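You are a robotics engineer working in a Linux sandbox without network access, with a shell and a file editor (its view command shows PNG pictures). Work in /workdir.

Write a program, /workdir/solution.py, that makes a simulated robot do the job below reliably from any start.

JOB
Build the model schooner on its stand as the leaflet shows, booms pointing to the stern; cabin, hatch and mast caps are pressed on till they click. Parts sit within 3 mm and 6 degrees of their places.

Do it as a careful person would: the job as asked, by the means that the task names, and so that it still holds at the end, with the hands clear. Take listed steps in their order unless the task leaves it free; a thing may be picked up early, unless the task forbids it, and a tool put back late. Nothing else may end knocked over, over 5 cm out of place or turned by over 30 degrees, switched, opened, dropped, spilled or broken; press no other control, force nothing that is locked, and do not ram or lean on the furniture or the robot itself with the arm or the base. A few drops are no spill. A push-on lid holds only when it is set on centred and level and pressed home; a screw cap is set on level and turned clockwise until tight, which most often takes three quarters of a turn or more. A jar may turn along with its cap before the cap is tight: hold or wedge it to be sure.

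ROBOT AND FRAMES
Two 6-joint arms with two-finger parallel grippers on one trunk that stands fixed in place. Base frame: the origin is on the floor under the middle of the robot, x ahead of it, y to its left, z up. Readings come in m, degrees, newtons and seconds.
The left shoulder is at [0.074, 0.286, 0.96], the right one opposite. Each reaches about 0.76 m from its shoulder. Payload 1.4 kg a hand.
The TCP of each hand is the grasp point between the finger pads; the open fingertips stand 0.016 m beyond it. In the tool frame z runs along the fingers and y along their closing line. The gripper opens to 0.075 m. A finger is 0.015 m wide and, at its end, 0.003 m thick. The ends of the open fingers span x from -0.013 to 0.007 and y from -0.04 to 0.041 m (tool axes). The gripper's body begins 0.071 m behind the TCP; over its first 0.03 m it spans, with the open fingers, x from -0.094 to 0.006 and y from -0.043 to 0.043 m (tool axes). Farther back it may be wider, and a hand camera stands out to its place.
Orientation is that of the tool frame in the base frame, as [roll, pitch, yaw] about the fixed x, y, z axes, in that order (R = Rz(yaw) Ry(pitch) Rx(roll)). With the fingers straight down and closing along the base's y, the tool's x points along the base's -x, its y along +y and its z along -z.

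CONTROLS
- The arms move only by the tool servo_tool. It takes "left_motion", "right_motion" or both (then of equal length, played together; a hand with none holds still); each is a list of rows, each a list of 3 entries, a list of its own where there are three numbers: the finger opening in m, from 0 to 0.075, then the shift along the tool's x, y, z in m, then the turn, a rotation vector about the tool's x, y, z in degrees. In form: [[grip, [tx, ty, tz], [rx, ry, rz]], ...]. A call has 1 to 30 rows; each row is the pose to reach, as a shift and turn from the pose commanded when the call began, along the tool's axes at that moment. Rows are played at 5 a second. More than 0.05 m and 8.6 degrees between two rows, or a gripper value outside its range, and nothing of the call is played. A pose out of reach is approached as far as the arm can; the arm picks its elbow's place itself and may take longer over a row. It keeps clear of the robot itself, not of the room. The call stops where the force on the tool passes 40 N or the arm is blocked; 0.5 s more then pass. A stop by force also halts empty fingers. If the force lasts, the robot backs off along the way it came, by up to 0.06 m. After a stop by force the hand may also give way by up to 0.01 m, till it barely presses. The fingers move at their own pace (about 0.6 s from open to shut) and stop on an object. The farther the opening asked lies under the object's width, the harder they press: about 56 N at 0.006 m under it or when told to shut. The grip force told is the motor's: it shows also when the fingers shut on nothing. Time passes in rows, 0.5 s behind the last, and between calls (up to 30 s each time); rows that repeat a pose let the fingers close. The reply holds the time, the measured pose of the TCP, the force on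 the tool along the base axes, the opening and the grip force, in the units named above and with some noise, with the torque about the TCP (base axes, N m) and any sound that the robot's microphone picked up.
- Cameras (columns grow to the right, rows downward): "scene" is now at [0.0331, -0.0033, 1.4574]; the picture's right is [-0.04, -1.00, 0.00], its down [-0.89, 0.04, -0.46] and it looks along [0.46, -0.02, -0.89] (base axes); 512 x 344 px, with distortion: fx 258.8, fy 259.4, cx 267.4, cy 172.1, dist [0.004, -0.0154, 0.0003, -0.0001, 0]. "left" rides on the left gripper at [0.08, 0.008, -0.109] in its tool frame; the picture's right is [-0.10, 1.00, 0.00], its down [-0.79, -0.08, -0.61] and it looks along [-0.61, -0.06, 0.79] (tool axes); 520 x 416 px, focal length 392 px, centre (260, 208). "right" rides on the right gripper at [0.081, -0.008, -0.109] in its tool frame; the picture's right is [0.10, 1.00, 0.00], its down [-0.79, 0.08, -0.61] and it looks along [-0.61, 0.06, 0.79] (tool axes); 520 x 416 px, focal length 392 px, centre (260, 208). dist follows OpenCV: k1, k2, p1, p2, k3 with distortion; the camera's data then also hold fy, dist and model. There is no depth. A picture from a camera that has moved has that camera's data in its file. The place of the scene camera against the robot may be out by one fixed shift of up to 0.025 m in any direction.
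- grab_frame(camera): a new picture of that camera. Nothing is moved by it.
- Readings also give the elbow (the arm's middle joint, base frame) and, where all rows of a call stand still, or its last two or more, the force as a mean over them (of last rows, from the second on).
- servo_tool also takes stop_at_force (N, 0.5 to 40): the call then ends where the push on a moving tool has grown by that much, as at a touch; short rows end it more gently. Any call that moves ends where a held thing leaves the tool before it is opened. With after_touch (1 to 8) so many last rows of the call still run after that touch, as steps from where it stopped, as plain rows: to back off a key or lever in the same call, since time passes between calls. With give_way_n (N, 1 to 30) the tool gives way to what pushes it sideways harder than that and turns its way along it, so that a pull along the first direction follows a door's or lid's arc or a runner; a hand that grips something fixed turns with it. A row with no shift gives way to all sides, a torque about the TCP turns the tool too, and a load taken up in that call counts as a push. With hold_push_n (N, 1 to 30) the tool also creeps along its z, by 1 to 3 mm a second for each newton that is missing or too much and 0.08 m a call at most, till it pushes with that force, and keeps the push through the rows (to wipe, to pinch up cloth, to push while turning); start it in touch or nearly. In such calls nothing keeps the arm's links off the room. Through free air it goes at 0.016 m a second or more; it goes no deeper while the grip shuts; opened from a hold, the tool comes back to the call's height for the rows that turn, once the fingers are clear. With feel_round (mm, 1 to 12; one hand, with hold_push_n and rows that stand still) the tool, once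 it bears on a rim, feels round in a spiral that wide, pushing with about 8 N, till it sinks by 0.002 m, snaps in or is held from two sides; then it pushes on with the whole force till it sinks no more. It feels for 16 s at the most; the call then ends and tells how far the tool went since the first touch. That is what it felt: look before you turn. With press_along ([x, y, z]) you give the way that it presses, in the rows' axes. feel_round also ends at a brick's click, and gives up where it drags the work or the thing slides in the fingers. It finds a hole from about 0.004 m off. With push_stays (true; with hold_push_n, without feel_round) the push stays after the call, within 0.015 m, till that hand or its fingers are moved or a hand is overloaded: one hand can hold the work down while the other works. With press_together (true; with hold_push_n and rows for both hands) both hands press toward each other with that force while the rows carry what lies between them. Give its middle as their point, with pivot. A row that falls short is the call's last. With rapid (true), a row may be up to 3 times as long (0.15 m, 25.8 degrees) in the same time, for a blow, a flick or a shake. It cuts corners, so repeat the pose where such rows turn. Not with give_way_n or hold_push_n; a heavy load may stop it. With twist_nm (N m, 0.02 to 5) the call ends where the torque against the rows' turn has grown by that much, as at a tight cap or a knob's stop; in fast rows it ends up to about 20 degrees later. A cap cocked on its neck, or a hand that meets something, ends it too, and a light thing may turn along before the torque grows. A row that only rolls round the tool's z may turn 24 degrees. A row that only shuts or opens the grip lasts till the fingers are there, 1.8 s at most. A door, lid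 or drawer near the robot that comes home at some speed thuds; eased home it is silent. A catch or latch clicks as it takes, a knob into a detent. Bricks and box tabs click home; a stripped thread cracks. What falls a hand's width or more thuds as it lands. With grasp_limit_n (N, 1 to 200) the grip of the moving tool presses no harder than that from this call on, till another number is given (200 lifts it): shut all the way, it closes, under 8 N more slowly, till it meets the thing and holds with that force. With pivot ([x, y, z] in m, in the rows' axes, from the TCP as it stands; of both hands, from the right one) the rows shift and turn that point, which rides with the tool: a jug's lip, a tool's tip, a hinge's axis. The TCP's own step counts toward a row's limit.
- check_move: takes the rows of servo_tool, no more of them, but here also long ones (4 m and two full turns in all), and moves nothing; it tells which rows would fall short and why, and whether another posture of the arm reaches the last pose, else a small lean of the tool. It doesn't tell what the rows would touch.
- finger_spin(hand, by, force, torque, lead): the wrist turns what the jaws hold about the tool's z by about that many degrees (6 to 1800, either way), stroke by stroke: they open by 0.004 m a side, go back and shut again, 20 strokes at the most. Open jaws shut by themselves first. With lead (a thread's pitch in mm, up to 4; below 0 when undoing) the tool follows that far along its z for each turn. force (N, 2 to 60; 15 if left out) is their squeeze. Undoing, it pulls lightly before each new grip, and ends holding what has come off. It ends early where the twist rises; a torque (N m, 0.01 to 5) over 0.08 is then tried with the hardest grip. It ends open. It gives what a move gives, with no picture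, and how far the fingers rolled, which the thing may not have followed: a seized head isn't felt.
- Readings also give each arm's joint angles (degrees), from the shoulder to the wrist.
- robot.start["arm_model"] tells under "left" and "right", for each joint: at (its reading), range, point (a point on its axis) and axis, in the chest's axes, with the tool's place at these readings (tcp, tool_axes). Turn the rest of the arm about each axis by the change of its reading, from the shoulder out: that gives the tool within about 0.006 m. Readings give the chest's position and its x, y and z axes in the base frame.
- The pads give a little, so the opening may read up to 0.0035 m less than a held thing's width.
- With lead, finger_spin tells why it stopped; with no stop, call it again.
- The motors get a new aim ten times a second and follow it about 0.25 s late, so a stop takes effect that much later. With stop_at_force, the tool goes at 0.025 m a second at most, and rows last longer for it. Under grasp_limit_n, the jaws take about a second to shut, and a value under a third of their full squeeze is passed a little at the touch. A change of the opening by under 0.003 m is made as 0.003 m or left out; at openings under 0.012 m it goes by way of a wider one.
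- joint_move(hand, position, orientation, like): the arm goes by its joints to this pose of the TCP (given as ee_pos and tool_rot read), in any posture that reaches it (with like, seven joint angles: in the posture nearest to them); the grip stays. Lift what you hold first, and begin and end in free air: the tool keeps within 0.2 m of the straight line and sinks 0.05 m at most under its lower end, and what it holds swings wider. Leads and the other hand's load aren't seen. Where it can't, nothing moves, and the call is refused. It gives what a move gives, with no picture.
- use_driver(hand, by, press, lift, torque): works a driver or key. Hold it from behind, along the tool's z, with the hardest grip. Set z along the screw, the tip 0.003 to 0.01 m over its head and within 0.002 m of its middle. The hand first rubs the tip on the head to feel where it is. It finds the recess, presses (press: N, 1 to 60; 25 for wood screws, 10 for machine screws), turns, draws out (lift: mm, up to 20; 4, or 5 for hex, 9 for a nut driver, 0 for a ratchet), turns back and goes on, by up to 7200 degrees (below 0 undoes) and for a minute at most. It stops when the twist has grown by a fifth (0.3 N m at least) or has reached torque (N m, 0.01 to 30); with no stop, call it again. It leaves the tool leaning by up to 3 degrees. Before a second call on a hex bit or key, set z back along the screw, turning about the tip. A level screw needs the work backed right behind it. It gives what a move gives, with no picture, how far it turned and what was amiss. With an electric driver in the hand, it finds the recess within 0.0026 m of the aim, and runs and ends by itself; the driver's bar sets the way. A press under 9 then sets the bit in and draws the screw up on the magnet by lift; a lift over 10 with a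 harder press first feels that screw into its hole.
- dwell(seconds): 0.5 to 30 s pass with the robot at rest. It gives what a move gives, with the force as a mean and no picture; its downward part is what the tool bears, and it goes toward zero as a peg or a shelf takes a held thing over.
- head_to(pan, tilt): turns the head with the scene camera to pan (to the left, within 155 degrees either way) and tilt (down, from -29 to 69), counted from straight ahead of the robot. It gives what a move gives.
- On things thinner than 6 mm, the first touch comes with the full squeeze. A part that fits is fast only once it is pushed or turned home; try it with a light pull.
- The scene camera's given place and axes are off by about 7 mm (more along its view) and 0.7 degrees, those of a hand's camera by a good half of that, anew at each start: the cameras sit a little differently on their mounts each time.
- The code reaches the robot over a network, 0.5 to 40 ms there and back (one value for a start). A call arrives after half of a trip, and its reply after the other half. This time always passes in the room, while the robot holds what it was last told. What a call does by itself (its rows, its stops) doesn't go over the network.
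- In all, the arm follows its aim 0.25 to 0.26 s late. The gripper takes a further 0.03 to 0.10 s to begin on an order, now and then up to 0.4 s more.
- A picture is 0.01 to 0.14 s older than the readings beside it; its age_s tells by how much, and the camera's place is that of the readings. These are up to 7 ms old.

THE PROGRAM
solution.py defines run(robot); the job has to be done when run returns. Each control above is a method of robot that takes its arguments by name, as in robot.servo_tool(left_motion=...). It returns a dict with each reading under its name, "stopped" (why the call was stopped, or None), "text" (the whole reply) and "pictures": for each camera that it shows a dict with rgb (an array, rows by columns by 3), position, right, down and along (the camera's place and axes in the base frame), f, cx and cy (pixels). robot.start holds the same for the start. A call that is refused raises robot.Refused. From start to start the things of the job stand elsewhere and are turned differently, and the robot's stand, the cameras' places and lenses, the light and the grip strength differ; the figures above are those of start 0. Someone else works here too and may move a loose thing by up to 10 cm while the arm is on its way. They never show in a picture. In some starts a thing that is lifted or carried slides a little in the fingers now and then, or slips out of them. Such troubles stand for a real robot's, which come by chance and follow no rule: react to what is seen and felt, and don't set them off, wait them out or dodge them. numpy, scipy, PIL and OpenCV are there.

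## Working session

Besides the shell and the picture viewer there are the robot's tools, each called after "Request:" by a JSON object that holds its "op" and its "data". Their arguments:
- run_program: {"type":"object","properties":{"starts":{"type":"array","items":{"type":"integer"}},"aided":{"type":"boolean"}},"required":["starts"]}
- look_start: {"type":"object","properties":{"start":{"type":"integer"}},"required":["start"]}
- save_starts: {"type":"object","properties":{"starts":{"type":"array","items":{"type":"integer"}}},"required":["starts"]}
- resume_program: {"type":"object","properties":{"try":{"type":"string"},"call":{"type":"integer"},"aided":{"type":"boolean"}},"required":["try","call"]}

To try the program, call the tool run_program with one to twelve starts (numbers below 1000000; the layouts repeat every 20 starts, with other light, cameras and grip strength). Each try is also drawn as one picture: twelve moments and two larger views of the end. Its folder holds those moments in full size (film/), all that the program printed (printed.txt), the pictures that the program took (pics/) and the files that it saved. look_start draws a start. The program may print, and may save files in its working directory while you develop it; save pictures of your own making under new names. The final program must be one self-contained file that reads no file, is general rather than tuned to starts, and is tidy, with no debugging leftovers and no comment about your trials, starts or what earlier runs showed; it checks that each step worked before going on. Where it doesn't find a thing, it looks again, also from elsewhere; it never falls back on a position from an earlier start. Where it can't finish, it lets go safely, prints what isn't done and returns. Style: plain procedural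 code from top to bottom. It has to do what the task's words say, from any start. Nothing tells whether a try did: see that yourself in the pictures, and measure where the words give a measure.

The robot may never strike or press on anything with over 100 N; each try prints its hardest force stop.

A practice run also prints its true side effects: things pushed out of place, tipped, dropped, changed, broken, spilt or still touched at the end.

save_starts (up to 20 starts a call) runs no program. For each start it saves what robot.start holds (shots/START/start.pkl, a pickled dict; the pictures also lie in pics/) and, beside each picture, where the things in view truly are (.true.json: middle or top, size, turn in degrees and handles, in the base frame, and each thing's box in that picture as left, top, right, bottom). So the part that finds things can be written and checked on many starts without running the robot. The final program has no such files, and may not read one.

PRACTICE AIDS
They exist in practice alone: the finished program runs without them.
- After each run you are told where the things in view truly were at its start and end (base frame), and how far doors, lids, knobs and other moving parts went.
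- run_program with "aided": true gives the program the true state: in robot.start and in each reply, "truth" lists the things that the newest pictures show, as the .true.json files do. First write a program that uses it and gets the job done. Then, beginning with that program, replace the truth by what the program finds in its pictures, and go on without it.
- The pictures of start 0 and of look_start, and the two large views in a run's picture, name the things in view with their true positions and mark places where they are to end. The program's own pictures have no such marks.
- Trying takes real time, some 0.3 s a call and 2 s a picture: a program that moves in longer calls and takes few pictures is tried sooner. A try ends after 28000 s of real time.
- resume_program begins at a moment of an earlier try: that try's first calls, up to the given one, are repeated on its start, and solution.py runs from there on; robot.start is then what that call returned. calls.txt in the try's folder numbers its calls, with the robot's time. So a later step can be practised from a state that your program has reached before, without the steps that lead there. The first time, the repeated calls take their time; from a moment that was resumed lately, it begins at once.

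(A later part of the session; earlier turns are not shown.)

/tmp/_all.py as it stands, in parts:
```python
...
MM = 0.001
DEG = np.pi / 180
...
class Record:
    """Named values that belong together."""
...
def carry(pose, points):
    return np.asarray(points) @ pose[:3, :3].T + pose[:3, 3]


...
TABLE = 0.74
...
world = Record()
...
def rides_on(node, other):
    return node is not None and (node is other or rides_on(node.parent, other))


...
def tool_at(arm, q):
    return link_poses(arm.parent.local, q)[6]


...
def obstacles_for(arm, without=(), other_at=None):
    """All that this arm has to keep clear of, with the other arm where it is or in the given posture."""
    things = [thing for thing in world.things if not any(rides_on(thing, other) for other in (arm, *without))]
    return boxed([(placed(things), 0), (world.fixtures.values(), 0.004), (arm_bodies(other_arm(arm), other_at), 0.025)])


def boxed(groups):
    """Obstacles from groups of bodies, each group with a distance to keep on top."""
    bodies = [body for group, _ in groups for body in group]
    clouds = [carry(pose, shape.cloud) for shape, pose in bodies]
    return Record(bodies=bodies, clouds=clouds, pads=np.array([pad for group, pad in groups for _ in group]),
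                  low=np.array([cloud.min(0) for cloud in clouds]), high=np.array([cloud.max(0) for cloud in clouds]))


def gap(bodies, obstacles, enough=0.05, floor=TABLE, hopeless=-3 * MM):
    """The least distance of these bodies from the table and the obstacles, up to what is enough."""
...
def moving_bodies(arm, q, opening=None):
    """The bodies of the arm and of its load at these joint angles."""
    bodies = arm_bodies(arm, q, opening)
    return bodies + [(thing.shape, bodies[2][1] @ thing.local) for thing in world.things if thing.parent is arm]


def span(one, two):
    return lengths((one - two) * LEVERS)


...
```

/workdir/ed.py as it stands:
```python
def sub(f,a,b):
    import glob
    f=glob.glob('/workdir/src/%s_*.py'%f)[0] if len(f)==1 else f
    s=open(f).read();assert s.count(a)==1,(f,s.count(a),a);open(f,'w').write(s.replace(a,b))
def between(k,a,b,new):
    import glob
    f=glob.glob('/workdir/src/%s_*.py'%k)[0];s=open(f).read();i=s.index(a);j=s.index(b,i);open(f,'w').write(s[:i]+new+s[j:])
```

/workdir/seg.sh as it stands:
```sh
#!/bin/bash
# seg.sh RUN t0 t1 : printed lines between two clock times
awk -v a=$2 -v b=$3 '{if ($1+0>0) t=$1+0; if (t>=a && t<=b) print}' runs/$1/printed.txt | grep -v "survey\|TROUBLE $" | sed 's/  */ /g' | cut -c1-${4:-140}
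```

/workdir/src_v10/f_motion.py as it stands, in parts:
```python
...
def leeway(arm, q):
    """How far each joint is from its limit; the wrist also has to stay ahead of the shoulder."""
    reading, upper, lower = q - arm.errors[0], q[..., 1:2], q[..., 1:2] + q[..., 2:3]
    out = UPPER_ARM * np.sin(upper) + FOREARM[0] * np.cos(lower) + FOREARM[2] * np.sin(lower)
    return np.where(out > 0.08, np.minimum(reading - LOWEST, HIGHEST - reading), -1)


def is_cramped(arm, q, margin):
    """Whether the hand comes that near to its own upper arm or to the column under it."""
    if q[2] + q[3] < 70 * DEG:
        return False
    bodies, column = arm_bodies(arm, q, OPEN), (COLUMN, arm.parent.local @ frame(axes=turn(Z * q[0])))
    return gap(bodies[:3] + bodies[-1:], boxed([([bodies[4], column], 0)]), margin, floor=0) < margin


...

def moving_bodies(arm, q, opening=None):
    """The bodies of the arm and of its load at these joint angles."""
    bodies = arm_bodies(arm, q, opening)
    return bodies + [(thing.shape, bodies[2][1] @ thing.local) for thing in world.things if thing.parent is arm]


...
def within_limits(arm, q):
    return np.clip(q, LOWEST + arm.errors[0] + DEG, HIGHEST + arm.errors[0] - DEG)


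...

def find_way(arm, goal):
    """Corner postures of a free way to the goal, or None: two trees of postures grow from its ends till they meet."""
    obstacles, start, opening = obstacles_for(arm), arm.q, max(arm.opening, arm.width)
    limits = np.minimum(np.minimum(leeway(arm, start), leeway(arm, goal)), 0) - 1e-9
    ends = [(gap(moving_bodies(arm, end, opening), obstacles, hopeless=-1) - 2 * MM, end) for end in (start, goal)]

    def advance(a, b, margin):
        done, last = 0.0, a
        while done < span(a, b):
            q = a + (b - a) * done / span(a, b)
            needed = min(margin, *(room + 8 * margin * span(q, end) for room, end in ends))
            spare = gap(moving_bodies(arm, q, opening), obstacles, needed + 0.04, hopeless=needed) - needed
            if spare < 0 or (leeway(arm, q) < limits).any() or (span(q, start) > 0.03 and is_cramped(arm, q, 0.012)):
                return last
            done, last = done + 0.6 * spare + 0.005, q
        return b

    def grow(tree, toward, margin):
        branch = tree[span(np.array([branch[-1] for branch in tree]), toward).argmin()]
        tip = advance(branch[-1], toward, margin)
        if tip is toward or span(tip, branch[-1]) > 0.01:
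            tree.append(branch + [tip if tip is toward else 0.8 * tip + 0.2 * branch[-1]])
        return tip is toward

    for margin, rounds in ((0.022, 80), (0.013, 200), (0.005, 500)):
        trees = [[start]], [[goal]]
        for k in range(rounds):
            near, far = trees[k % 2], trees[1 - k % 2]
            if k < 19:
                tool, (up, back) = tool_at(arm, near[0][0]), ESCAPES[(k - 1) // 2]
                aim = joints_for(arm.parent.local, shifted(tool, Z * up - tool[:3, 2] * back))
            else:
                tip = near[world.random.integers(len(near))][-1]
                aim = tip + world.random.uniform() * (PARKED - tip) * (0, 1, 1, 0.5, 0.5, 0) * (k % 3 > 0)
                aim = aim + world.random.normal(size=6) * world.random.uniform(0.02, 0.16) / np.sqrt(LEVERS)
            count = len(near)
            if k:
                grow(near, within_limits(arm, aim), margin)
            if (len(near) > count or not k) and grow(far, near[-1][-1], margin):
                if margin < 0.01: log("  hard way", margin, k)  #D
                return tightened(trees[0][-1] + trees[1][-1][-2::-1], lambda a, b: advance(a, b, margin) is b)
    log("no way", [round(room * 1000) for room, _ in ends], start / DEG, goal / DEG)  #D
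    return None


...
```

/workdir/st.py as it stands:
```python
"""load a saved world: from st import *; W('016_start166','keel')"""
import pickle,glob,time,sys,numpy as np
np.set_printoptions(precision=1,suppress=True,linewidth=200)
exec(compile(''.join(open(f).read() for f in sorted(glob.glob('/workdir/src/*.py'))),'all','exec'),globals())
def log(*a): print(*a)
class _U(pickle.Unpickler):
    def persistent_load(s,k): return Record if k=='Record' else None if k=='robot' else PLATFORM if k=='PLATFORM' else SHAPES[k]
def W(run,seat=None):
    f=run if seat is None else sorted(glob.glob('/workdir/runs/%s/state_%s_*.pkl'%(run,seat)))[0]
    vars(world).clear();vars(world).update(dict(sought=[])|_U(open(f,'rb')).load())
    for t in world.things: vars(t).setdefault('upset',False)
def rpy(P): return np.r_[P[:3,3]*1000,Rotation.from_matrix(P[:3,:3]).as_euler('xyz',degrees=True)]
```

```bash
cd /workdir && cat src/e_world.py
```

```text
# ---------------------------------------------------------------- what is known: one Kalman filter over all poses

world = Record()
ARM_ERRORS = np.array([[1.5, 1.5, 1.5, 4, 2.5, 2.5],  # joint offsets in degrees
                       [0.01, 0.05, 0.1, 0.8, 1.5, 2],  # flex in degrees per newton metre
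                       [0.03, 0.03, 0.02, 0.03, 0.03, 0.03],  # backlash
                       [0.08, 0.08, 0.08, 0.14, 0.14, 0.14]]) * DEG  # a rest that drifts with the posture
USUAL_ERRORS = np.array([[0, 0, 0, -1, 0, 0], [0, 0.03, 0.03, 0.5, 0.9, 0.6], [-0.148, -0.055, -0.02, 0, -0.04, -0.035], [0] * 6]) * DEG
MOUNT_DOUBT = spread((3.5, 3.5, 7.5), 0.4)


def add_node(name, local, doubt, parent=None, **more):
    """A pose that rides on its parent's; the filter holds its error as a nudge along the parent's axes."""
    slots = len(world.covariance) + np.arange(len(doubt))
    world.covariance = block_diag(world.covariance, doubt)
    world.nodes.append(Record(name=name, local=local, parent=parent, slots=slots, effect=np.eye(6), **more))
    return world.nodes[-1]


def pose_of(node):
    return ORIGIN if node is None else pose_of(node.parent) @ node.local


def slopes_of(node, point):
    """How the filter's unknowns nudge the node about this point, along the base axes."""
    slopes = np.zeros((6, len(world.covariance)))
    while node is not None:
        above = pose_of(node.parent)
        slopes[:, node.slots] = lever(point - carry(above, node.local[:3, 3])) @ both(above[:3, :3]) @ node.effect
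        node = node.parent
    return slopes


def doubt_between(node, reference, point):
    slopes = slopes_of(node, point) - slopes_of(reference, point)
    return slopes @ world.covariance @ slopes.T


def learn(node, reference, information, pull):
    """Takes in a measurement of the node against the reference: its information and its pull on the node."""
    point = pose_of(node)[:3, 3]
    slopes = slopes_of(node, point) - slopes_of(reference, point)
    shared = world.covariance @ slopes.T
    gain = shared @ np.linalg.inv(np.eye(6) + information @ slopes @ shared)
    change = gain @ pull
    world.covariance -= gain @ information @ shared.T
    world.covariance = (world.covariance + world.covariance.T) / 2
    for each in world.nodes:
        if each.name in HANDS:
            each.errors += change[each.slots].reshape(4, 6)
            update_arm(each)
        else:
            each.local = nudged(each.local, change[each.slots])


def attach(node, parent):
    """From now on the node rides on this parent."""
    pose, above = pose_of(node), pose_of(parent)
    change = np.eye(len(world.covariance))
    change[node.slots] = both(above[:3, :3].T) @ (slopes_of(node, pose[:3, 3]) - slopes_of(parent, pose[:3, 3]))
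    world.covariance = change @ world.covariance @ change.T
    node.parent, node.local = parent, inverse(above) @ pose


def loosen(node, doubt, about=None):
    """Allows for an unknown nudge of the node, given along the axes and about the origin of a pose."""
    about = pose_of(node) if about is None else about
    into = both(pose_of(node.parent)[:3, :3].T) @ lever(pose_of(node)[:3, 3] - about[:3, 3]) @ both(about[:3, :3])
    world.covariance[np.ix_(node.slots, node.slots)] += into @ doubt @ into.T


def shake(arm):
    """Allows for an arm being less well known than it seemed."""
    world.covariance[arm.slots[:6], arm.slots[:6]] += (0.25 * ARM_ERRORS[0]) ** 2


def reset(node, parent, local, doubt):
    world.covariance[node.slots, :] = world.covariance[:, node.slots] = 0
    world.covariance[np.ix_(node.slots, node.slots)] = doubt
    node.parent, node.local = parent, local


def error_terms(arm, q):
    return np.array([np.ones(6), joint_effects(q)[1], np.where(arm.forward, 1, -1), np.ones(6)])


def update_arm(arm):
    """The true joint angles and tool pose that follow from the arm's reading."""
    arm.q = arm.reading + (arm.errors * arm.terms).sum(0)
    arm.local = link_poses(np.eye(4), arm.q)[6]


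def note_reading(arm, tool):
    reading = joints_for(SHOULDERS[arm.name], tool)
    moved, arm.reading = norm(reading - arm.reading), reading
    kept, drift = np.exp(-moved / (30 * DEG)) * (0.95 if moved > 0.3 * DEG else 1), arm.slots[18:]
    arm.errors[3] *= kept
    world.covariance[drift, :] *= kept
    world.covariance[:, drift] *= kept
    world.covariance[drift, drift] += (1 - kept ** 2) * ARM_ERRORS[3] ** 2
    arm.terms = error_terms(arm, reading)
    update_arm(arm)
    arm.effect = np.tile(joint_effects(arm.q)[0], 4) * arm.terms.ravel()


def read_tool(reply, hand):
    return frame(reply[hand + "_ee_pos"], Rotation.from_euler("xyz", reply[hand + "_tool_rot"], degrees=True).as_matrix())


def note_reply(reply):
    for hand, arm in world.arms.items():
        note_reading(arm, read_tool(reply, hand))
        arm.width = reply[hand + "_width"]
    return reply


def begin(robot):
    vars(world).update(robot=robot, covariance=np.zeros((0, 0)), nodes=[], things=[], lost=[], arms={}, fitted={}, reserved=[], tried=[],
                       sought=[], fixtures={"platform": PLATFORM, "neck": NECK}, head=None, failures=0, random=np.random.default_rng(1))
    for hand in HANDS:
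        tool = read_tool(robot.start, hand)
        base = add_node("shoulder", shifted(SHOULDERS[hand], (-0.005, 0, 0.003)), spread(14, 0.15))
        arm = add_node(hand, np.eye(4), np.diag(ARM_ERRORS.ravel() ** 2), base, errors=USUAL_ERRORS.copy(),
                       reading=joints_for(SHOULDERS[hand], tool), command=tool, opening=OPEN, squeeze=FULL_SQUEEZE, synced=False,
                       forward=np.ones(6, bool), trim=np.zeros(6), trims=0)
        axes = both(camera_mount(hand)[:3, :3])
        arm.camera = add_node("camera", camera_mount(hand), axes @ MOUNT_DOUBT @ axes.T, arm, casts=[],
                              given=inverse(tool) @ make_view(robot.start["pictures"][hand]).pose)
        world.arms[hand] = arm
    note_reply(robot.start)


def add_thing(name, local, doubt, parent=None, socket=None):
    """A thing of the kit; its socket is the hole or pin that it is in or on, and misses counts the views that lacked it."""
    world.things.append(add_node(name, local, doubt, parent, shape=SHAPES[name], socket=socket, misses=0,
                                 confirmed=False, upset=False, clicked=False))
    return world.things[-1]


def forget(thing):
    world.lost.append(Record(name=thing.name, shape=thing.shape, local=pose_of(thing), parent=None))
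    world.things = [other for other in world.things if not rides_on(other, thing)]
    world.fitted = {seat: part for seat, part in world.fitted.items() if part in world.things}


def named(name):
    return [thing for thing in world.things if thing.name == name]


def rides_on(node, other):
    return node is not None and (node is other or rides_on(node.parent, other))


def middle_of(thing):
    return carry(pose_of(thing), thing.shape.centre)


def arm_bodies(arm, q=None, opening=None):
    """An arm's bodies as (shape, pose) pairs: fingers, palm, motor, links and camera."""
    poses = link_poses(arm.parent.local, arm.q if q is None else q)
    return (gripper(poses[6], arm.width if opening is None else opening) + [(MOTOR, poses[6])]
            + [(shape, poses[link]) for link, shape in LINKS.items()] + [(CAMERA_STALK[arm.name], poses[6])])


def placed(things):
    return [(thing.shape, pose_of(thing)) for thing in things]


def snapshot():
    return world.covariance.copy(), [(node, node.local, vars(node).get("errors", np.zeros(0)).copy()) for node in world.nodes]


def restore(saved):
    world.covariance = saved[0].copy()
    for node, local, errors in saved[1]:
        node.local = local
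        if node.name in HANDS:
            node.errors = errors.copy()
            update_arm(node)


# ---------------------------------------------------------------- looking

def aim_view(view, without=()):
    """Gives the view its present pose and all that may block its sight."""
    view.pose = pose_of(view.camera)
    view.robot = [body for arm in world.arms.values() for body in arm_bodies(arm)[:3 if view.camera is arm.camera else None]]
    view.blockers = view.robot + placed(thing for thing in world.things if thing not in without)
    return view


def balance(view):
    """Takes the camera's colour cast out of a view; it is learnt from the bare table."""
    places = box(np.linspace(0.25, 0.6, 15), np.linspace(-0.45, 0.45, 40), [TABLE])
    pixels = project(view, places[in_sight(view, places)])
    if len(pixels) > 50 and len(view.camera.casts) < 7:
        view.camera.casts.append(np.median(-np.diff(np.log(pixels_at(view.image, pixels[None])[0] + 12)), 0) - PALETTE["table"][:2])
    red, blue = np.median(view.camera.casts, 0).clip(-0.12, 0.12) if view.camera.casts else (0, 0)
    view.image = (view.image + 12) * np.exp(np.float32([-red, 0, blue])) - 12
    return view


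def take_picture(arm):
    view = make_view(world.robot.grab_frame(camera=arm.name)["pictures"][arm.name])
    note_reading(arm, view.pose @ inverse(arm.camera.given))
    view.camera = arm.camera
    return balance(aim_view(view))


def scene_picture():
    view = make_view(world.robot.grab_frame(camera="scene")["pictures"]["scene"])
    world.head = view.camera = world.head or add_node("head", view.pose, spread(15, 0.8), casts=[])
    return balance(aim_view(view))


def fit_noise(view, shape, pose, edges):
    """The error that a fit can't know of; most of it is in the distance from the camera, the more so the narrower the outline."""
    middle, noise = carry(pose, shape.centre), spread(0.08, 0.2)
    outward = dots(edges.pixels, edges.normals)
    width = norm(outward - edges.normals @ np.linalg.lstsq(edges.normals, outward, rcond=None)[0]) / len(outward) ** 0.5
    noise[:3, :3] += np.clip(0.3 / (width + 1), 0.006, 0.025) ** 2 * np.outer(middle - view.pose[:3, 3], middle - view.pose[:3, 3])
    return lever(pose[:3, 3] - middle) @ noise @ lever(pose[:3, 3] - middle).T


def evidence(fit, pose, noise, trust=1.0):
    """A fit's information and its pull on this pose, weakened by that noise."""
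    damping = trust * np.linalg.inv(np.eye(6) + trust * fit.information @ noise)
    return damping @ fit.information, damping @ (fit.pull + fit.information @ step_between(pose, fit.pose))


def slid(view, pose, shape, pixels):
    """The pose shifted by that many pixels in the picture."""
    distance = (carry(pose, shape.centre) - view.pose[:3, 3]) @ view.pose[:3, 2]
    return shifted(pose, view.pose[:3, :2] @ pixels * distance / view.focal)


def search_starts(view, shape, pose, root, edges, moves, reach):
    """Poses to start a fit from: stepped along the doubt that changes the outline most, then slid to suit the picture."""
    shifts = np.linalg.lstsq(edges.normals, moves, rcond=0.05)[0]
    _, sizes, modes = np.linalg.svd((moves - edges.normals @ shifts) / len(moves) ** 0.5, full_matrices=False)
    pixels = np.dstack(np.meshgrid(*[np.arange(-reach, reach + 1)] * 2))
    unlikely = dots(pixels @ np.linalg.inv(shifts @ shifts.T + 4 * np.eye(2)), pixels)
    count, found = min(int(sizes[0]), 7), []
    for amount in np.arange(-count, count + 1) * 2.5 / max(count, 1):
        turned = nudged(pose, root @ modes[0] * amount)
        turned = slid(view, turned, shape, -shifts @ modes[0] * amount)
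        scores = shift_scores(view, visible_edges(shape, turned, view), reach) - 0.004 * (unlikely + amount ** 2)
        found.append((scores.max(), amount, slid(view, turned, shape, peak_of(scores) - reach)))
    return [start for _, _, start in sorted(found, reverse=True)[:3]]


def measure(view, thing):
    """Fits a thing where it is expected. Returns the fit, or None where too little of it is in sight."""
    aim_view(view, [thing])
    shape, pose = thing.shape, pose_of(thing)
    edges = visible_edges(shape, pose, view)
    if edges.weights.sum() < 10:
        return None
    noise = fit_noise(view, shape, pose, edges)
    doubt = doubt_between(thing, view.camera, pose[:3, 3]) + noise
    root = np.linalg.cholesky(doubt)
    moves = edge_slopes(view, pose, shape.points[edges.index], edges.normals) @ root
    reach = int(min(3 * lengths(moves).max() + 2, 80))
    starts = [pose] + (search_starts(view, shape, pose, root, edges, moves, reach) if reach > 7 else [])
    reaches = (min(reach, 6), 3, 2) if reach > 3 else (3, 2)
    fits = [rate(fit_shape(shape, pose, view, doubt, reaches, start), shape, view) for start in starts]
    for fit in fits:
        fit.surprise = norm(np.linalg.solve(root, step_between(pose, fit.pose))) ** 2
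    fit = max(fits, key=lambda fit: fit.score - 0.004 * fit.surprise)
    fit.good = fit.surprise < 40 and fit.support > 0.22 and fit.score > np.interp(reach, (5, 25), (0.4, 0.6 + 4 / (fit.count + 10)))
    if fit.good:
        learn(thing, view.camera, *evidence(fit, pose, noise, 0.3))
    return fit


def measure_all(view, things):
    """Measures these things, the plainest first. An unsure camera tries several to begin with and keeps the best outcome."""
    amounts = {thing: visible_edges(thing.shape, pose_of(thing), aim_view(view, [thing])).weights.sum() for thing in things}
    order = [thing for thing in sorted(amounts, key=amounts.get, reverse=True) if amounts[thing] >= 10]
    unsure = [thing for thing in order if np.trace(doubt_between(thing, view.camera, middle_of(thing))[:3, :3]) > 0.008 ** 2]
    before, outcomes = snapshot(), []
    for first in unsure[:4] or order[:1]:
        restore(before)
        fits = {thing: measure(view, thing) for thing in sorted(order, key=lambda thing: thing is not first)}
        fits = {thing: fit for thing, fit in fits.items() if fit}
        outcomes.append((sum(fit.score * fit.count for fit in fits.values() if fit.good), len(outcomes), fits, snapshot()))
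    _, _, fits, after = max(outcomes, default=(0, 0, {}, before))
    restore(after)
    return fits


def mean_score(fits):
    scores = [fit.count * (fit.score if fit.good else min(fit.score, 0.5)) for fit in fits.values()]
    return sum(scores) / max(1, sum(fit.count for fit in fits.values()))


def measure_or_allow(view, things, mishaps):
    """Measures these things, and again with each mishap allowed for if they don't suit the view well.

    A mishap is a slip, an arm that is off, or both, and the gain by which it has to suit the view better.
    Returns the fits, and whether a mishap is taken to have happened."""
    before = snapshot()
    fits, after, happened = measure_all(view, things), snapshot(), False
    for slip, arm, gain in mishaps:
        if fits and mean_score(fits) < 1.2 - 3 * gain:
            restore(before)
            if slip:
                loosen(*slip)
            if arm:
                shake(arm)
            wider = measure_all(view, things)
            amount = sum(fit.count for fit in wider.values() if fit.good)
            if amount and mean_score(wider) > mean_score(fits) + gain * (1 + (30 if slip else 130) / amount):
                log("  slipped", slip and slip[0].name, arm and "ARM", round(mean_score(fits), 2), round(mean_score(wider), 2), step_between(dict((n, l) for n, l, _ in after[1])[things[0]], things[0].local) * (1000, 1000, 1000, 57, 57, 57))  #D
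                fits, after, happened = wider, snapshot(), True
            restore(after)
    return fits, happened


def study(view, *slips):
    """Measures all that a view shows. An arm may be off, and each slip, (thing, doubt, about), may have happened."""
    riders = [[thing for thing in world.things if rides_on(thing, slip[0])] for slip in slips]
    groups = [[thing for thing in group if not any(thing in later for later in riders[k + 1:])] for k, group in enumerate(riders)]
    steady = [thing for thing in world.things if thing.name != "leaflet" and not any(thing in group for group in groups)]
    view.fits, _ = measure_or_allow(view, steady, [(None, view.camera.parent, 0.22)])
    for slip, group in zip(slips, groups):
        before, holder = pose_of(slip[0]), slip[0].parent
        mishaps = [(slip, None, 0.15 if holder is view.camera.parent and slip[0].name not in BIG else 0.05)]
        if holder is other_arm(view.camera.parent):
            mishaps.append((slip, holder, 0.15))
        fits, slipped = measure_or_allow(view, group, mishaps)
        view.fits |= fits
        if slipped and slip[0].name == "stand" and norm(step_between(before, pose_of(slip[0]))[:3]) > 2 * MM:
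            shake(view.camera.parent)
    view.fields = {}
    for thing, fit in view.fits.items():
        thing.misses = 0 if fit.good else thing.misses + (fit.count > 20 and fit.score < 0.4)
    return aim_view(view)


def look(arm, *slips):
    return study(take_picture(arm), *slips)


def shows(view, thing):
    return thing in view.fits and bool(view.fits[thing].good)


def lacks(view, thing):
    return thing in view.fits and view.fits[thing].count > 20 and view.fits[thing].score < 0.3


def calibrate_mount(arm):
    """Finds the camera's place on its hand from the outline of the open fingers. Returns the view."""
    view, tool, fits = take_picture(arm), pose_of(arm), []
    view.blockers, into = [(PALM, tool)], lever(tool[:3, 3] - view.pose[:3, 3]) @ both(view.pose[:3, :3])
    for distance in np.arange(-20, 21, 4) * MM:
        start = shifted(tool, view.pose[:3, 2] * distance)
        shift = peak_of(shift_scores(view, visible_edges(OPEN_FINGERS, start, view), 48)) - 48
        start = shifted(start, view.pose[:3, :2] @ shift * 0.13 / view.focal)
        fits.append(fit_shape(OPEN_FINGERS, tool, view, into @ MOUNT_DOUBT @ into.T, (10, 6, 3, 2, 2), start))
    fit = max(fits, key=lambda fit: fit.support)
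    log("  mount", arm.name, round(fit.support, 2), step_between(tool, fit.pose)[:3] * 1000)  #D
    if fit.support > 0.56:
        learn(arm, arm.camera, *evidence(fit, tool, spread(0.25, 0.2)))
    return aim_view(view)
```

```bash
cd /workdir && cat src/g_find.py; grep -n "RESTS" -A12 src/b_parts.py | head -60
```

```text
# ---------------------------------------------------------------- finding things

BIG = ("stand", "red plank", "blue plank", "yellow plank", "tray", "deck", "keel", "leaflet", "white plank")
FLAT = (*PLANKS, "tray", "stand")
FACING = ("tray", "leaflet")
LOOK_ALIKES = ("cask", "helm", "cap")


def plan_view(eye, pitch, area):
    """A view from this place straight down on an area of the table, with that much of it to a pixel."""
    view = Record(pose=frame(eye, np.diag([1, -1, -1])), focal=(eye[2] - TABLE) / pitch, blockers=[], pitch=pitch,
                  centre=np.array([eye[0] - area[0, 0], area[1, 1] - eye[1]]) / pitch, size=(np.ptp(area, axis=0) / pitch).astype(int))
    view.places = on_level(view, np.dstack(np.meshgrid(*map(np.arange, view.size))), TABLE)
    return view


MAP = plan_view(Z * 1000, 2 * MM, np.array([(0.14, -0.72), (0.96, 0.72)]))


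def paint(image, view, points, value):
    """Fills the outline of these points in an image of the view."""
    points = points[(points - view.pose[:3, 3]) @ view.pose[:3, 2] > 0.015]
    if len(points):
        cv2.fillConvexPoly(image, cv2.convexHull(project(view, points).round().astype(np.int32)), value)
    return image


def flat_tops():
    """The corners and the colour of each known top that a part may lie on, the lowest first."""
    flats = placed(thing for thing in world.things if thing.name in FLAT)
    tops = [(carry(pose, shape.solids[0].points), shape.solids[0].colour) for shape, pose in flats]
    return sorted(tops, key=lambda top: top[0][:, 2].max())


def ground_map():
    heights = np.full(MAP.size[::-1], TABLE, np.float32)
    for corners, _ in flat_tops():
        paint(heights, MAP, corners, corners[:, 2].max())
    return np.dstack([MAP.places[..., :2], heights])


def coverage(view, places):
    """How well a hand's view shows each of these places, from 0 to 1."""
    free = np.ones(view.size[::-1], np.float32)
    free[[0, -1]] = free[:, [0, -1]] = 0
    for shape, pose in view.blockers:
        for solid in shape.solids[any(shape is SHAPES[name] for name in FLAT):]:
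            paint(free, view, carry(pose, solid.points if shape.solids[1:] else shape.cloud), 0)
    rays = view.pose[:3, 3] - places
    distance = lengths(rays)
    return (pixels_at(cv2.erode(free, np.ones((7, 7))), project(view, places))
            * np.clip((0.7 - distance) / 0.35, 0, 1) * np.clip((rays[..., 2] / distance - 0.35) / 0.35, 0, 1))


def colour_heat(views, name):
    """For each cell of the map, how much a spot of the part's colours stands out there in these views."""
    shape = SHAPES[name]
    colours = np.array([solid.colour for solid in shape.solids])[shape.skin[:, 6].astype(int)]
    colours = [colour for colour in set(colours) if np.mean(colours == colour) > 0.15]
    places = ground_map() + Z * (0.04 if name == "large gaff" else 0.009)
    under = [(cv2.dilate(paint(np.zeros(MAP.size[::-1]), MAP, corners, 3), np.ones((9, 9))), colour) for corners, colour in flat_tops()]
    total, ground, weight = np.zeros((3, *MAP.size[::-1]), np.float32)
    for view in views:
        shown = coverage(view, places)
        cells = shown > 0
        pixels = pixels_at(view.image, project(view, places))[cells]
        own = sum(likeness(pixels, colour) for colour in colours)
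        rest = likeness(pixels, "table") + likeness(pixels, "pale wood")
        for mask, colour in under:
            rest[mask[cells] > 0] += 3 * likeness(pixels[mask[cells] > 0], colour)
        total[cells] += shown[cells] * own / (own + rest + 0.02)
        ground[cells] += shown[cells] * rest / (own + rest + 0.02)
        weight += shown
    width = np.sort(np.ptp(shape.corners, axis=0))[1].clip(0, 0.03) / MAP.pitch
    spot, round_it, on_table = (cv2.GaussianBlur(values, (0, 0), blur) / (cv2.GaussianBlur(weight, (0, 0), blur) + 0.3)
                                for values, blur in ((total, 0.3 * width), (total, 1.5 * width), (ground, 12)))
    return (spot - round_it) * np.clip(2 * on_table, 0.3, 1)


def yaws_for(name, count):
    yaws = wrap(np.arange(count) * 2 * np.pi / count)
    return yaws[abs(yaws) < 40 * DEG] if name in FACING else yaws


def outline_heat(view, name):
    """For each cell of the map, how well a big thing that stands there, turned in the best way, goes with the view."""
    pixels = project(view, MAP.places)
    area = np.vstack([MAP.places[((pixels > 0) & (pixels < view.size)).all(2)], view.pose[:3, 3]])[:, :2]
    shape, level = SHAPES[name], plan_view(view.pose[:3, 3], 3 * MM, np.array([area.min(0) - 0.03, area.max(0) + 0.03]))
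    pixels = project(view, level.places)
    shown = cv2.erode(np.float32(((pixels > 0) & (pixels < view.size)).all(2)), np.ones((5, 5)))
    image, half = pixels_at(view.image, pixels), int(1.6 * shape.radius / level.pitch) + 2
    for other, pose in view.blockers:
        if other is not SHAPES["tray"] and other is not SHAPES["leaflet"]:
            paint(shown, level, carry(pose, other.solids[0].points), 0)
    field = np.dstack([*edge_field(image, 1.2), colour_share(image, shape.solids[0].colour)]) * cv2.erode(shown, np.ones((4, 4)))[..., None]
    field = np.pad(field, ((half, half), (half, half), (0, 0)))
    place = on_level(level, np.argwhere(shown).mean(0)[::-1], TABLE) if shown.any() else level.places[0, 0]
    wide, heat = Record(**vars(level) | dict(centre=level.centre + 1000, size=level.size + 2000)), 0
    for yaw in yaws_for(name, 90):
        pose, kernel = resting(name, turn(Z * yaw), place), np.zeros((2 * half + 1, 2 * half + 1, 4), np.float32)
        edges, skin = visible_edges(shape, pose, wide), visible_skin(shape, pose, wide)[0]
        (u, v), (x, y) = (np.clip(p - project(wide, place) + half + 0.5, 0, 2 * half).astype(int).T for p in (edges.pixels, skin))
        a, b = edges.normals.T
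        np.add.at(kernel[..., :3], (v, u), ([a * a - 0.3, 2 * a * b, b * b - 0.3] * edges.weights).T / (edges.weights.sum() + 1))
        np.add.at(kernel[..., 3], (y, x), 0.2 / max(len(skin), 1))
        heat = np.maximum(heat, cv2.matchTemplate(field, kernel, cv2.TM_CCORR))
    return pixels_at(np.pad(heat, 1), project(level, MAP.places) + 1)


def peaks_in(heat, count, apart):
    """The places of the highest peaks of a map."""
    places = []
    while len(places) < count and heat.max() > 0.04:
        places.append(MAP.places[tuple(peak_of(heat)[::-1])])
        cv2.circle(heat, peak_of(heat), int(apart / MAP.pitch), 0, -1)
    return places


def grounds_near(place, name):
    """The levels that a part may rest on at this place."""
    u, v = project(MAP, place).astype(int)
    return [TABLE] if name in BIG else np.unique(ground_map()[max(v - 4, 0):v + 5, max(u - 4, 0):u + 5, 2].round(3))


def likely_poses(view, name, place, within):
    """The resting poses near a place whose edges and colours go best with the view."""
    shape, bare, found = SHAPES[name], Record(**vars(view) | dict(blockers=[])), []
    scale = view.focal / norm(view.pose[:3, 3] - place)
    reach, blur = int(within * scale) + 2, max(1.2, shape.radius * scale / 45)
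    squares = windows(edge_field(view.image, blur), reach)
    shares = {colour: windows([colour_share(view.image, colour) - 0.4], reach) for colour in {solid.colour for solid in shape.solids}}
    for rest, ground in itertools.product(rests_of(name), grounds_near(place, name)):
        count = 1 if name in ROUND and abs(rest[2, 2]) > 0.999 else int(np.clip(2 * shape.radius * scale / blur, 24, 72))
        merits, poses = [], []
        for yaw in yaws_for(name, count):
            pose = resting(name, turn(Z * yaw) @ rest, np.array([*place[:2], ground]))
            edges, (pixels, colours) = visible_edges(shape, pose, bare), visible_skin(shape, pose, bare)
            skip, middle = 1 + len(pixels) // 50, carry(pose, shape.centre)
            (u, v), colours = pixels[::skip].round().astype(int).T, colours[::skip]
            scores = edge_scores(squares, edges) - 0.12 * edges.weights.sum() + 0.2 * skip * sum(
                shares[colour][v[colours == colour], u[colours == colour]].sum((0, 1)) for colour in set(colours))
            merits.append(scores.max())
            poses.append(shifted(pose, on_level(view, project(view, middle) + peak_of(scores) - reach, middle[2]) - middle))
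        tops = np.flatnonzero((merits >= np.roll(merits, 1)) & (merits >= np.roll(merits, -1)))
        found += [(merits[k], poses[k]) for k in sorted(tops, key=merits.__getitem__)[-2:]]
    return [pose for _, pose in sorted(found, key=lambda each: -each[0])[:8]]


def sunk_by(points, things):
    """How deep these points are in the things or in the table."""
    return -min([points[:, 2].min() - TABLE] + [clearance(shape, carry(inverse(pose), points)).min() for shape, pose in placed(things)])


def is_taken(name, pose):
    """Whether a known thing is in this place already."""
    core = carry(pose, (SHAPES[name].skin[:, :3] + SHAPES[name].centre) / 2)
    return sunk_by(core, [thing for thing in world.things if name in BIG or thing.name not in FLAT]) > MM


def sightings(view, name, place, within):
    """Fits of a thing of this name near a place, the best first."""
    shape, doubt = SHAPES[name], spread((3, 3, 1 + 9 * (view.camera is world.head)), (0.7, 0.7, 6))
    fits = [rate(fit_shape(shape, pose, view, doubt, (3, 2, 2)), shape, view) for pose in likely_poses(view, name, place, within)]
    return sorted(fits, key=lambda fit: -fit.merit)


def end_for_end(name, pose):
    """Poses in which a plank covers about the same ground the other way round."""
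    shape, shares = SHAPES[name], (0.1, 0.18, 0.26, 0.34) if name in PLANKS else ()
    return [pose @ frame(X * (2 * shape.centre[0] - share * shape.radius), turn(Z * np.pi)) for share in shares]


def lies_otherwise(view, thing):
    """Whether a loose part suits the view clearly better the other way round or with another side up."""
    if not is_loose(thing) or thing.socket or thing not in view.fits:
        return False
    shape, pose, view, doubt = thing.shape, pose_of(thing), aim_view(view, [thing]), spread((4, 4, 1), (0.7, 0.7, 6))
    fits = [rate(fit_shape(shape, other, view, doubt, (8, 4, 2)), shape, view) for other in end_for_end(thing.name, pose)]
    fits = [view.fits[thing], *(fits or sightings(view, thing.name, middle_of(thing), 0.015))]
    same = [fit.merit for fit in fits if min(norm(step_between(fit.pose @ spin, pose)[3:]) for spin in spins_of(thing.name)) < 35 * DEG]
    return any(fit.merit > 1.1 * max([0, *same]) + 5 for fit in fits)


def candidates(views, name, wanted):
    """Fits of what looks most like a thing of this name in the wanted cells of the map, the best first."""
    fits, shape, radius = [], SHAPES[name], SHAPES[name].radius
    for view in views:
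        view.blockers = view.robot + placed(world.things)
    if name in BIG:
        for view in views:
            for place in peaks_in(outline_heat(view, name) * wanted, 3, 0.04):
                fits += sightings(view, name, place, 0.012)[:1]
    else:
        for place in peaks_in(colour_heat(views, name) * wanted, 6, np.clip(1.3 * radius, 0.015, 0.03)):
            shown = {view: coverage(view, place[None, None] + Z * 0.02).item() for view in views}
            seen = [fit for view in sorted(views, key=shown.get)[-2:] if shown[view] > 0.3 * max(shown.values())
                    for fit in sightings(view, name, place, 0.008 + 0.5 * radius)[:1]]
            if seen:
                fits.append(max(seen, key=lambda fit: fit.merit))
                fits[-1].score = np.mean([fit.score for fit in seen]) - 0.1 * (len(seen) < 2)
    for place in tray_stations(name):
        seen = [rate(fit_shape(shape, pose_of(place), view, spread(1.5, 2), (3, 2, 2)), shape, view) for view in views]
        fits += sorted((fit for fit in seen if fit.count > 20 and fit.score > 0.7), key=lambda fit: fit.score)[-1:]
    return sorted((fit for fit in fits if fit.score > 0.45 and not is_taken(name, fit.pose)), key=lambda fit: -fit.score)


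def joint_fit(name, pose, views, leaning):
    """The pose near this one that suits all the views; a leaning thing may be tilted and raised."""
    shape, slack = SHAPES[name], spread(0.5, 0.5)
    doubt, guess = spread((3, 3, 4 if leaning else 0.5), (12, 12, 8) if leaning else (1.5, 1.5, 8)), pose
    for reaches in ((5, 3), (3, 2)):
        parts = [evidence(fit_shape(shape, pose, view, doubt, reaches), pose, slack) for view in views]
        information = np.linalg.inv(doubt) + sum(part[0] for part in parts)
        pull = np.linalg.solve(doubt, step_between(pose, guess)) + sum(part[1] for part in parts)
        pose = nudged(pose, np.linalg.solve(information, pull))
    fits = [rate(fit_shape(shape, pose, view, slack, (2,)), shape, view) for view in views]
    support, score, merit, count = np.mean([(fit.support, fit.score, fit.merit, fit.count) for fit in fits], 0)
    sunk = 0 if socket_at(name, pose) else sunk_by(carry(pose, shape.cloud), world.things)
    merit -= count * (0.04 * leaning + 25 * max(0, sunk - 1.2 * MM) + 100 * max(0, sunk - 5 * MM))
    return Record(name=name, pose=pose, doubt=np.linalg.inv(information) + slack, support=support, score=score, merit=merit)


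def inspect(name, pose):
    """Looks closely, from two sides, at what seems to be a thing in this pose, and takes note of what it is."""
    probe, views = Record(shape=SHAPES[name], local=pose, parent=None), []
    middle = middle_of(probe)
    for _ in range(2):
        arm = go_to_see([probe], middle, 0.18 + 1.2 * probe.shape.radius, [view.pose[:3, 3] for view in views], placed([probe]))
        views += [look(arm)] if arm else []
    names = [other for other in (LOOK_ALIKES if name in LOOK_ALIKES else [name]) if is_missing(other)]
    fits = [joint_fit(other, fit.pose, views, leaning) for other in names for view in views
            for fit in sightings(view, other, middle, 0.015)[:5] for leaning in (False, True)[:1 + (other not in FACING + ("stand",))]]
    fits += [joint_fit(name, other, views, False) for other in ([pose] if socket_at(name, pose) else end_for_end(name, pose)) if views]
    fits = sorted((fit for fit in fits if not is_taken(fit.name, fit.pose)), key=lambda fit: -fit.merit)
    say_fits(name, pose, fits, views)  #D
    lenience = 0.04 * min(world.sought.count(name) + (name == "helm"), 3)
    if fits and fits[0].score > 0.6 - lenience and fits[0].support > 0.33 - 0.6 * lenience and fits[0].merit > 8 - 25 * lenience:
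        back = inverse(views[-1].pose)
        thing = add_thing(fits[0].name, back @ fits[0].pose, both(back[:3, :3]) @ fits[0].doubt @ both(back[:3, :3]).T, views[-1].camera)
        attach(thing, None)
        thing.socket, thing.confirmed = socket_at(thing.name, pose_of(thing)), True


def socket_at(name, pose):
    return next((place for place in tray_stations(name) if norm(pose_of(place)[:3, 3] - pose[:3, 3]) < 0.004 and pose[2, 2] > 0.95), None)


def is_missing(name):
    return len(named(name)) < 1 + (name in ROUND)


def survey(wanted, most):
    """Pictures from the hands that together show the wanted cells of the map."""
    places, need, views = ground_map()[::12, ::12], wanted[::12, ::12].astype(float), []
    for arm in world.arms.values():
        reachable = lengths(places - arm.parent.local[:3, 3]) < 0.8
        own, postures = need * reachable * (places[..., 1] * SIDE[arm.name] > -0.08), []
        while not load_of(arm) and len(postures) < most and own.sum() > 0.08 * wanted[::12, ::12].sum() / most + 1:
            targets = world.random.choice(places.reshape(-1, 3), 30, p=own.ravel() / own.sum())
            options = [q for target in targets for q in itertools.islice(view_postures(arm, target, 0.37, 40, 40), 2)]
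            posture = first_free(arm, sorted(options, key=lambda q: -(coverage(view_from(arm, q), places) * own).sum()))
            if posture is None:
                break
            left = 1 - 0.8 * coverage(view_from(arm, posture), places)
            own, need, postures = own * left, need * left, postures + [posture]
        while postures:
            arm.opening = OPEN
            travel(arm, postures.pop(span(np.array(postures), arm.q).argmin()))
            views.append(look(arm))
            say("survey", None, views[-1])  #D
    return views


def cells_near(things, distance):
    """The cells of the map within that distance of the area that these things span."""
    inside = paint(np.zeros(MAP.size[::-1], np.uint8), MAP, np.vstack([carry(pose, shape.corners) for shape, pose in placed(things)]), 1)
    return cv2.distanceTransform(1 - inside, cv2.DIST_L2, 5) * MAP.pitch <= distance


def find(names, views, wanted):
    """Finds the missing things of these names among what the views show of the wanted cells."""
    for name in names:
        for fit in candidates(views, name, wanted) if views and is_missing(name) else ():
            if is_missing(name) and not is_taken(name, fit.pose):
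                inspect(name, fit.pose)


87:RESTS = {  # the ways a part lies on a flat top besides upright, as roll and pitch in degrees
88-    "cask": [(0, 93), (180, 0)], "cap": [(0, 90)], "helm": [(0, -90), (0, 90), (90, 21), (-90, 21)], "mast": [(0, 91.5)],
89-    "bowsprit": [(0, 9), (90, 3), (-90, 3), (180, 0)], "jib": [(93, 0), (-93, 0)],
90-    "cabin": [(86, 0), (0, 86), (180, 0)], "hatch": [(85, 0), (0, 85), (180, 0)],
91-    "small gaff": [(90, -4), (-90, -4)], "large gaff": [(90, -3), (-90, -3)]}
92-NEVER_UPRIGHT = ("helm", "bowsprit", "mast", "jib")
93-ROUND = ("cask", "cap", "mast")
94-SEATS = {  # in the leaflet's order: the part, what it sits on, where on that, and how far it slides on or in
95-    **{name: (name, "stand", (0, 0, KEEL_LEVEL + 12 * k), PIN_TOP - KEEL_LEVEL - 12 * k) for k, name in enumerate(PLANKS)},
96-    "cabin": ("cabin", "deck", (STERN_PIN, 0, 10), 11),
97-    "hatch": ("hatch", "deck", (0, 0, 10), 11),
98-    "helm": ("helm", "deck", (-114.5, 0, 10), 9),
99-    "bowsprit": ("bowsprit", "deck", (112, 0, 10), 9),
--
115:    return [turn(Y * pitch * DEG) @ turn(X * roll * DEG) for roll, pitch in [(0, 0)] * (name not in NEVER_UPRIGHT) + RESTS.get(name, [])]
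116-
117-
118-def resting(name, axes, place):
119-    """The pose of a part, turned that way, whose middle is over this place on a flat top."""
120-    shape = SHAPES[name]
121-    return frame(place - (*(axes @ shape.centre)[:2], (shape.corners @ axes[2]).min()), axes)
122-
123-
```

```bash
cd /workdir && ./seg.sh 025_start296 560 680 | cut -c1-200 | head -80; sleep 100; ls v/ways | grep hard; ls v/ways | tail -2
```

```text
 571 #90 confirm yellow BAD 0.12/0.28/186 s3 n2
 576 #91 confirm yellow BAD 0.02/0.14/127 s0 n3
 597 inspect yellow plank [447.6 483.8 740.4] #94 #95 yellow plank 0.77/1.06/94 yellow plank 0.35/0.66/30
 597 THINGS missing [] off ('stand',) ('blue p',) ('deck',) ('mast',) ('mast',) ('jib',) ('small ',) ('large ',) ('cabin',) ('hatch',) ('bow
 597 yellow plank left legs 2 value 7.6 width 56.2 tilt 23 to [327.8 62. 740. ]
 601 #96 hover yellow 0.85/1.13/85 s3 n2
 603 #97 hover yellow 0.79/1.07/83 s1 n2
 606 grip miss [ 1.3 -0.2 -0.1]
 607 width 54.8 of 56.2 moved [-1. 0.7 -0.4]
 609 #98 lifted yellow 0.67/0.91/63 s0 n2
 609 hard way 0.005 0
Trouble: the left arm didn't get where it was sent
 614 yellow plank left legs 2 value 7.1 width 56.2 tilt 43 to [299.5 52.5 740. ]
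Trouble: the left arm didn't get where it was sent
 619 yellow plank left legs 2 value 7.6 width 56.2 tilt 30 to [322.6 93.7 740. ]
 624 #99 over yellow 0.74/1.07/65 s1 n1
 634 put [-16.4 3.7 24.6 1.8 4.2 -1.6]
 641 #100 put down yellow 0.92/1.27/99 s16 n2 bad stand
 641 yellow plank left legs 1 value 3.8 width 56.2 tilt 16 to [469.2 60.5 803.7]
 644 #101 hover yellow 0.90/1.19/76 s0 n3 bad tray stand
 646 #102 hover yellow 0.88/1.17/75 s1 n3 bad tray stand
 650 grip miss [-0.1 -0.7 -0.7]
 651 width 54.8 of 56.2 moved [-1.2 2.2 -1. ]
 653 #103 lifted yellow 0.82/1.03/67 s2 n3 bad tray stand
 656 slipped yellow plank None 0.54 0.97 [ 0.2 -0. 0.6 -0.1 4.1 0.4]
 656 #104 over yellow 0.75/0.97/69 s1 stand unseen n11
 664 #105 right yellow 0.59/0.94/107 s2 stand BAD 0.25/0.26/66 s11 n6 bad blue p white stand red pl keel
 664 seen [-0.5 -0.4 8.5 -0.5 -0.2 8.6]
Trouble: the stand isn't where it was
 677 #106 confirm stand BAD 0.04/0.08/243 s2 n8 bad blue p white red pl keel
296_0608_69_hard.pkl
296_0673_77.pkl
296_0677_78.pkl
```

```bash
cd /workdir && export OMP_NUM_THREADS=1 OPENBLAS_NUM_THREADS=1 && cat > t130.py <<'E'
from st import *
W(sys.argv[1])
arm,goal=world.case
obs=obstacles_for(arm);op=max(arm.opening,arm.width)
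names=[t.name for t in world.things if not rides_on(t,arm)]+list(world.fixtures)+['o%d'%i for i in range(20)]
def each(q):
    b=moving_bodies(arm,q,op)
    r=[(round(gap(b,boxed([([body],pad)]),0.03,floor=0,hopeless=-1)*1000),n) for body,pad,n in zip(obs.bodies,obs.pads,names)]
    fl=min(carry(p,s.corners)[:,2].min() for s,p in b)-TABLE
    return [x for x in sorted(r+[(round(fl*1000),'table')]) if x[0]<30]
print(arm.name,span(arm.q,goal),arm.q/DEG,goal/DEG)
for s in np.linspace(0,1,21):
    q=arm.q+(goal-arm.q)*s
    print(round(s,2),tool_at(arm,q)[:3,3]*1000,each(q))
E
python t130.py v/ways/296_0608_69_hard.pkl
```

```text
left 0.6817026847074124 [10.2 45.4  9.6 32.2 23.  97.9] [-51.5  59.5 -18.2  67.7  12.5  31.5]
0.0 [447.1 480.3 776.2] [(-44, 'left'), (12, 'blue plank'), (14, 'table')]
0.05 [453.9 457.9 774.9] [(-41, 'left'), (12, 'blue plank'), (14, 'table')]
0.1 [459.4 435.  773.8] [(-18, 'left'), (12, 'table'), (14, 'blue plank')]
0.15 [463.4 411.9 772.7] [(5, 'left'), (10, 'table'), (16, 'blue plank')]
0.2 [466.1 388.6 771.8] [(8, 'table'), (17, 'blue plank'), (28, 'left')]
0.25 [467.3 365.2 771. ] [(6, 'table'), (18, 'blue plank')]
0.3 [467.1 341.8 770.3] [(5, 'table'), (18, 'blue plank')]
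0.35 [465.5 318.4 769.8] [(3, 'table'), (12, 'white plank'), (17, 'blue plank'), (20, 'red plank')]
0.4 [462.5 295.2 769.4] [(2, 'white plank'), (3, 'table'), (8, 'red plank'), (10, 'keel'), (10, 'stand'), (15, 'blue plank')]
0.45 [458.1 272.3 769.1] [(-6, 'white plank'), (-1, 'stand'), (0, 'keel'), (2, 'table'), (3, 'red plank'), (13, 'blue plank')]
0.5 [452.3 249.7 769. ] [(-6, 'stand'), (-6, 'white plank'), (0, 'keel'), (2, 'table'), (4, 'red plank'), (7, 'blue plank')]
0.55 [445.2 227.4 769. ] [(-19, 'stand'), (-5, 'white plank'), (1, 'keel'), (2, 'blue plank'), (2, 'red plank'), (2, 'table')]
0.6 [436.8 205.7 769.2] [(-19, 'stand'), (-8, 'white plank'), (-5, 'red plank'), (-4, 'blue plank'), (1, 'keel'), (2, 'table')]
0.65 [427.1 184.5 769.5] [(-17, 'stand'), (-6, 'red plank'), (-6, 'white plank'), (-5, 'blue plank'), (-5, 'keel'), (3, 'table')]
0.7 [416.3 164.  770. ] [(-8, 'stand'), (-6, 'blue plank'), (-6, 'red plank'), (-6, 'white plank'), (-5, 'keel'), (3, 'table')]
0.75 [404.2 144.2 770.5] [(-6, 'blue plank'), (-6, 'red plank'), (-6, 'stand'), (-6, 'white plank'), (1, 'keel'), (5, 'table')]
0.8 [391.  125.2 771.3] [(-7, 'white plank'), (-6, 'blue plank'), (-1, 'red plank'), (-1, 'stand'), (6, 'table'), (8, 'keel')]
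0.85 [376.7 107.  772.2] [(0, 'blue plank'), (6, 'white plank'), (8, 'table'), (9, 'red plank'), (11, 'stand'), (17, 'keel')]
0.9 [361.5  89.7 773.2] [(10, 'table'), (15, 'blue plank'), (17, 'red plank'), (17, 'white plank'), (22, 'stand'), (27, 'keel')]
0.95 [345.2  73.3 774.3] [(12, 'table')]
1.0 [328.1  58.  775.6] [(15, 'table')]
```

```bash
cd /workdir && export OMP_NUM_THREADS=1 OPENBLAS_NUM_THREADS=1 && python - <<'E'
from ed import *
sub('f','''def moving_bodies(arm, q, opening=None):''','''def spare_room(bodies, obstacles, needed, hopeless=0):
    """By how much these bodies keep more than the needed distances: one from the table, then one from each obstacle."""
    return gap(bodies, Record(**vars(obstacles) | dict(pads=obstacles.pads + needed[1:])), 0.04, TABLE + needed[0], hopeless)


def moving_bodies(arm, q, opening=None):''')
between('f','''def find_way(arm, goal):''','''            if k < 19:''','''def find_way(arm, goal):
    """Corner postures of a free way to the goal, or None: two trees of postures grow from its ends till they meet.

    The way keeps a margin from all things; from those that are nearer at one of its ends, it has to draw away at some slope."""
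    obstacles, start, opening, ends = obstacles_for(arm), arm.q, max(arm.opening, arm.width), []
    limits = np.minimum(np.minimum(leeway(arm, start), leeway(arm, goal)), 0) - 1e-9
    for end in (start, goal):
        bodies = moving_bodies(arm, end, opening)
        rooms = np.array([spare_room(bodies, obstacles, only - 1, -1) for only in np.eye(1 + len(obstacles.pads))]) - 2 * MM
        ends.append((end, rooms, np.minimum(rooms, max(rooms.min(), 0))))

    def advance(a, b):
        done, last = 0.0, a
        while done < span(a, b):
            q, needed = a + (b - a) * done / span(a, b), margin
            for end, rooms, least in ends:
                needed = np.minimum(needed, np.minimum(rooms + slope * span(q, end), least + 8 * margin * span(q, end)))
            spare = spare_room(moving_bodies(arm, q, opening), obstacles, needed)
            if spare < 0 or (leeway(arm, q) < limits).any() or (span(q, start) > 0.03 and is_cramped(arm, q, 0.012)):
                return last
            done, last = done + 0.6 * spare + 0.005, q
        return b

    def grow(tree, toward):
        branch = tree[span(np.array([branch[-1] for branch in tree]), toward).argmin()]
        tip = advance(branch[-1], toward)
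        if tip is toward or span(tip, branch[-1]) > 0.01:
            tree.append(branch + [tip if tip is toward else 0.8 * tip + 0.2 * branch[-1]])
        return tip is toward

    for margin, slope, rounds in ((0.022, 0.18, 80), (0.013, 0.1, 200), (0.013, 0.03, 200), (0.005, 0.03, 500)):
        trees = [[start]], [[goal]]
        for k in range(rounds):
            near, far = trees[k % 2], trees[1 - k % 2]
''')
sub('f','grow(near, within_limits(arm, aim), margin)','grow(near, within_limits(arm, aim))')
sub('f','grow(far, near[-1][-1], margin)','grow(far, near[-1][-1])')
sub('f','if margin < 0.01: log("  hard way", margin, k)  #D','if slope < 0.11: log("  hard way" if slope < 0.05 else "  near way", margin, slope, k)  #D')
sub('f','advance(a, b, margin) is b','advance(a, b) is b')
sub('f','[round(room * 1000) for room, _ in ends]','[round(rooms.min() * 1000) for _, rooms, _ in ends]')
E
sed -n '/^def find_way/,/^def note_sound/p' src/f_motion.py | tail -32
cat > t131.py <<'E'
from st import *
import os
L=[]
def log(*a): L.append(a)
for f in sorted(glob.glob(sys.argv[1])):
    W(f);arm,goal=world.case;L.clear();t=time.process_time();r=find_way(arm,goal);t=time.process_time()-t
    if L or 'hard' in f or t>2: print(os.path.basename(f),r and len(r),round(t,1),L,flush=True)
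E
python t131.py 'v/ways/296*'
```

```text
            done, last = done + 0.6 * spare + 0.005, q
        return b

    def grow(tree, toward):
        branch = tree[span(np.array([branch[-1] for branch in tree]), toward).argmin()]
        tip = advance(branch[-1], toward)
        if tip is toward or span(tip, branch[-1]) > 0.01:
            tree.append(branch + [tip if tip is toward else 0.8 * tip + 0.2 * branch[-1]])
        return tip is toward

    for margin, slope, rounds in ((0.022, 0.18, 80), (0.013, 0.1, 200), (0.013, 0.03, 200), (0.005, 0.03, 500)):
        trees = [[start]], [[goal]]
        for k in range(rounds):
            near, far = trees[k % 2], trees[1 - k % 2]
            if k < 19:
                tool, (up, back) = tool_at(arm, near[0][0]), ESCAPES[(k - 1) // 2]
                aim = joints_for(arm.parent.local, shifted(tool, Z * up - tool[:3, 2] * back))
            else:
                tip = near[world.random.integers(len(near))][-1]
                aim = tip + world.random.uniform() * (PARKED - tip) * (0, 1, 1, 0.5, 0.5, 0) * (k % 3 > 0)
                aim = aim + world.random.normal(size=6) * world.random.uniform(0.02, 0.16) / np.sqrt(LEVERS)
            count = len(near)
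            if k:
                grow(near, within_limits(arm, aim))
            if (len(near) > count or not k) and grow(far, near[-1][-1]):
                if slope < 0.11: log("  hard way" if slope < 0.05 else "  near way", margin, slope, k)  #D
                return tightened(trees[0][-1] + trees[1][-1][-2::-1], lambda a, b: advance(a, b) is b)
    log("no way", [round(rooms.min() * 1000) for _, rooms, _ in ends], start / DEG, goal / DEG)  #D
    return None


def note_sound(arm, heard):
  hard way 0.013 0.03 32
296_0608_69_hard.pkl 3 1.1 []
```

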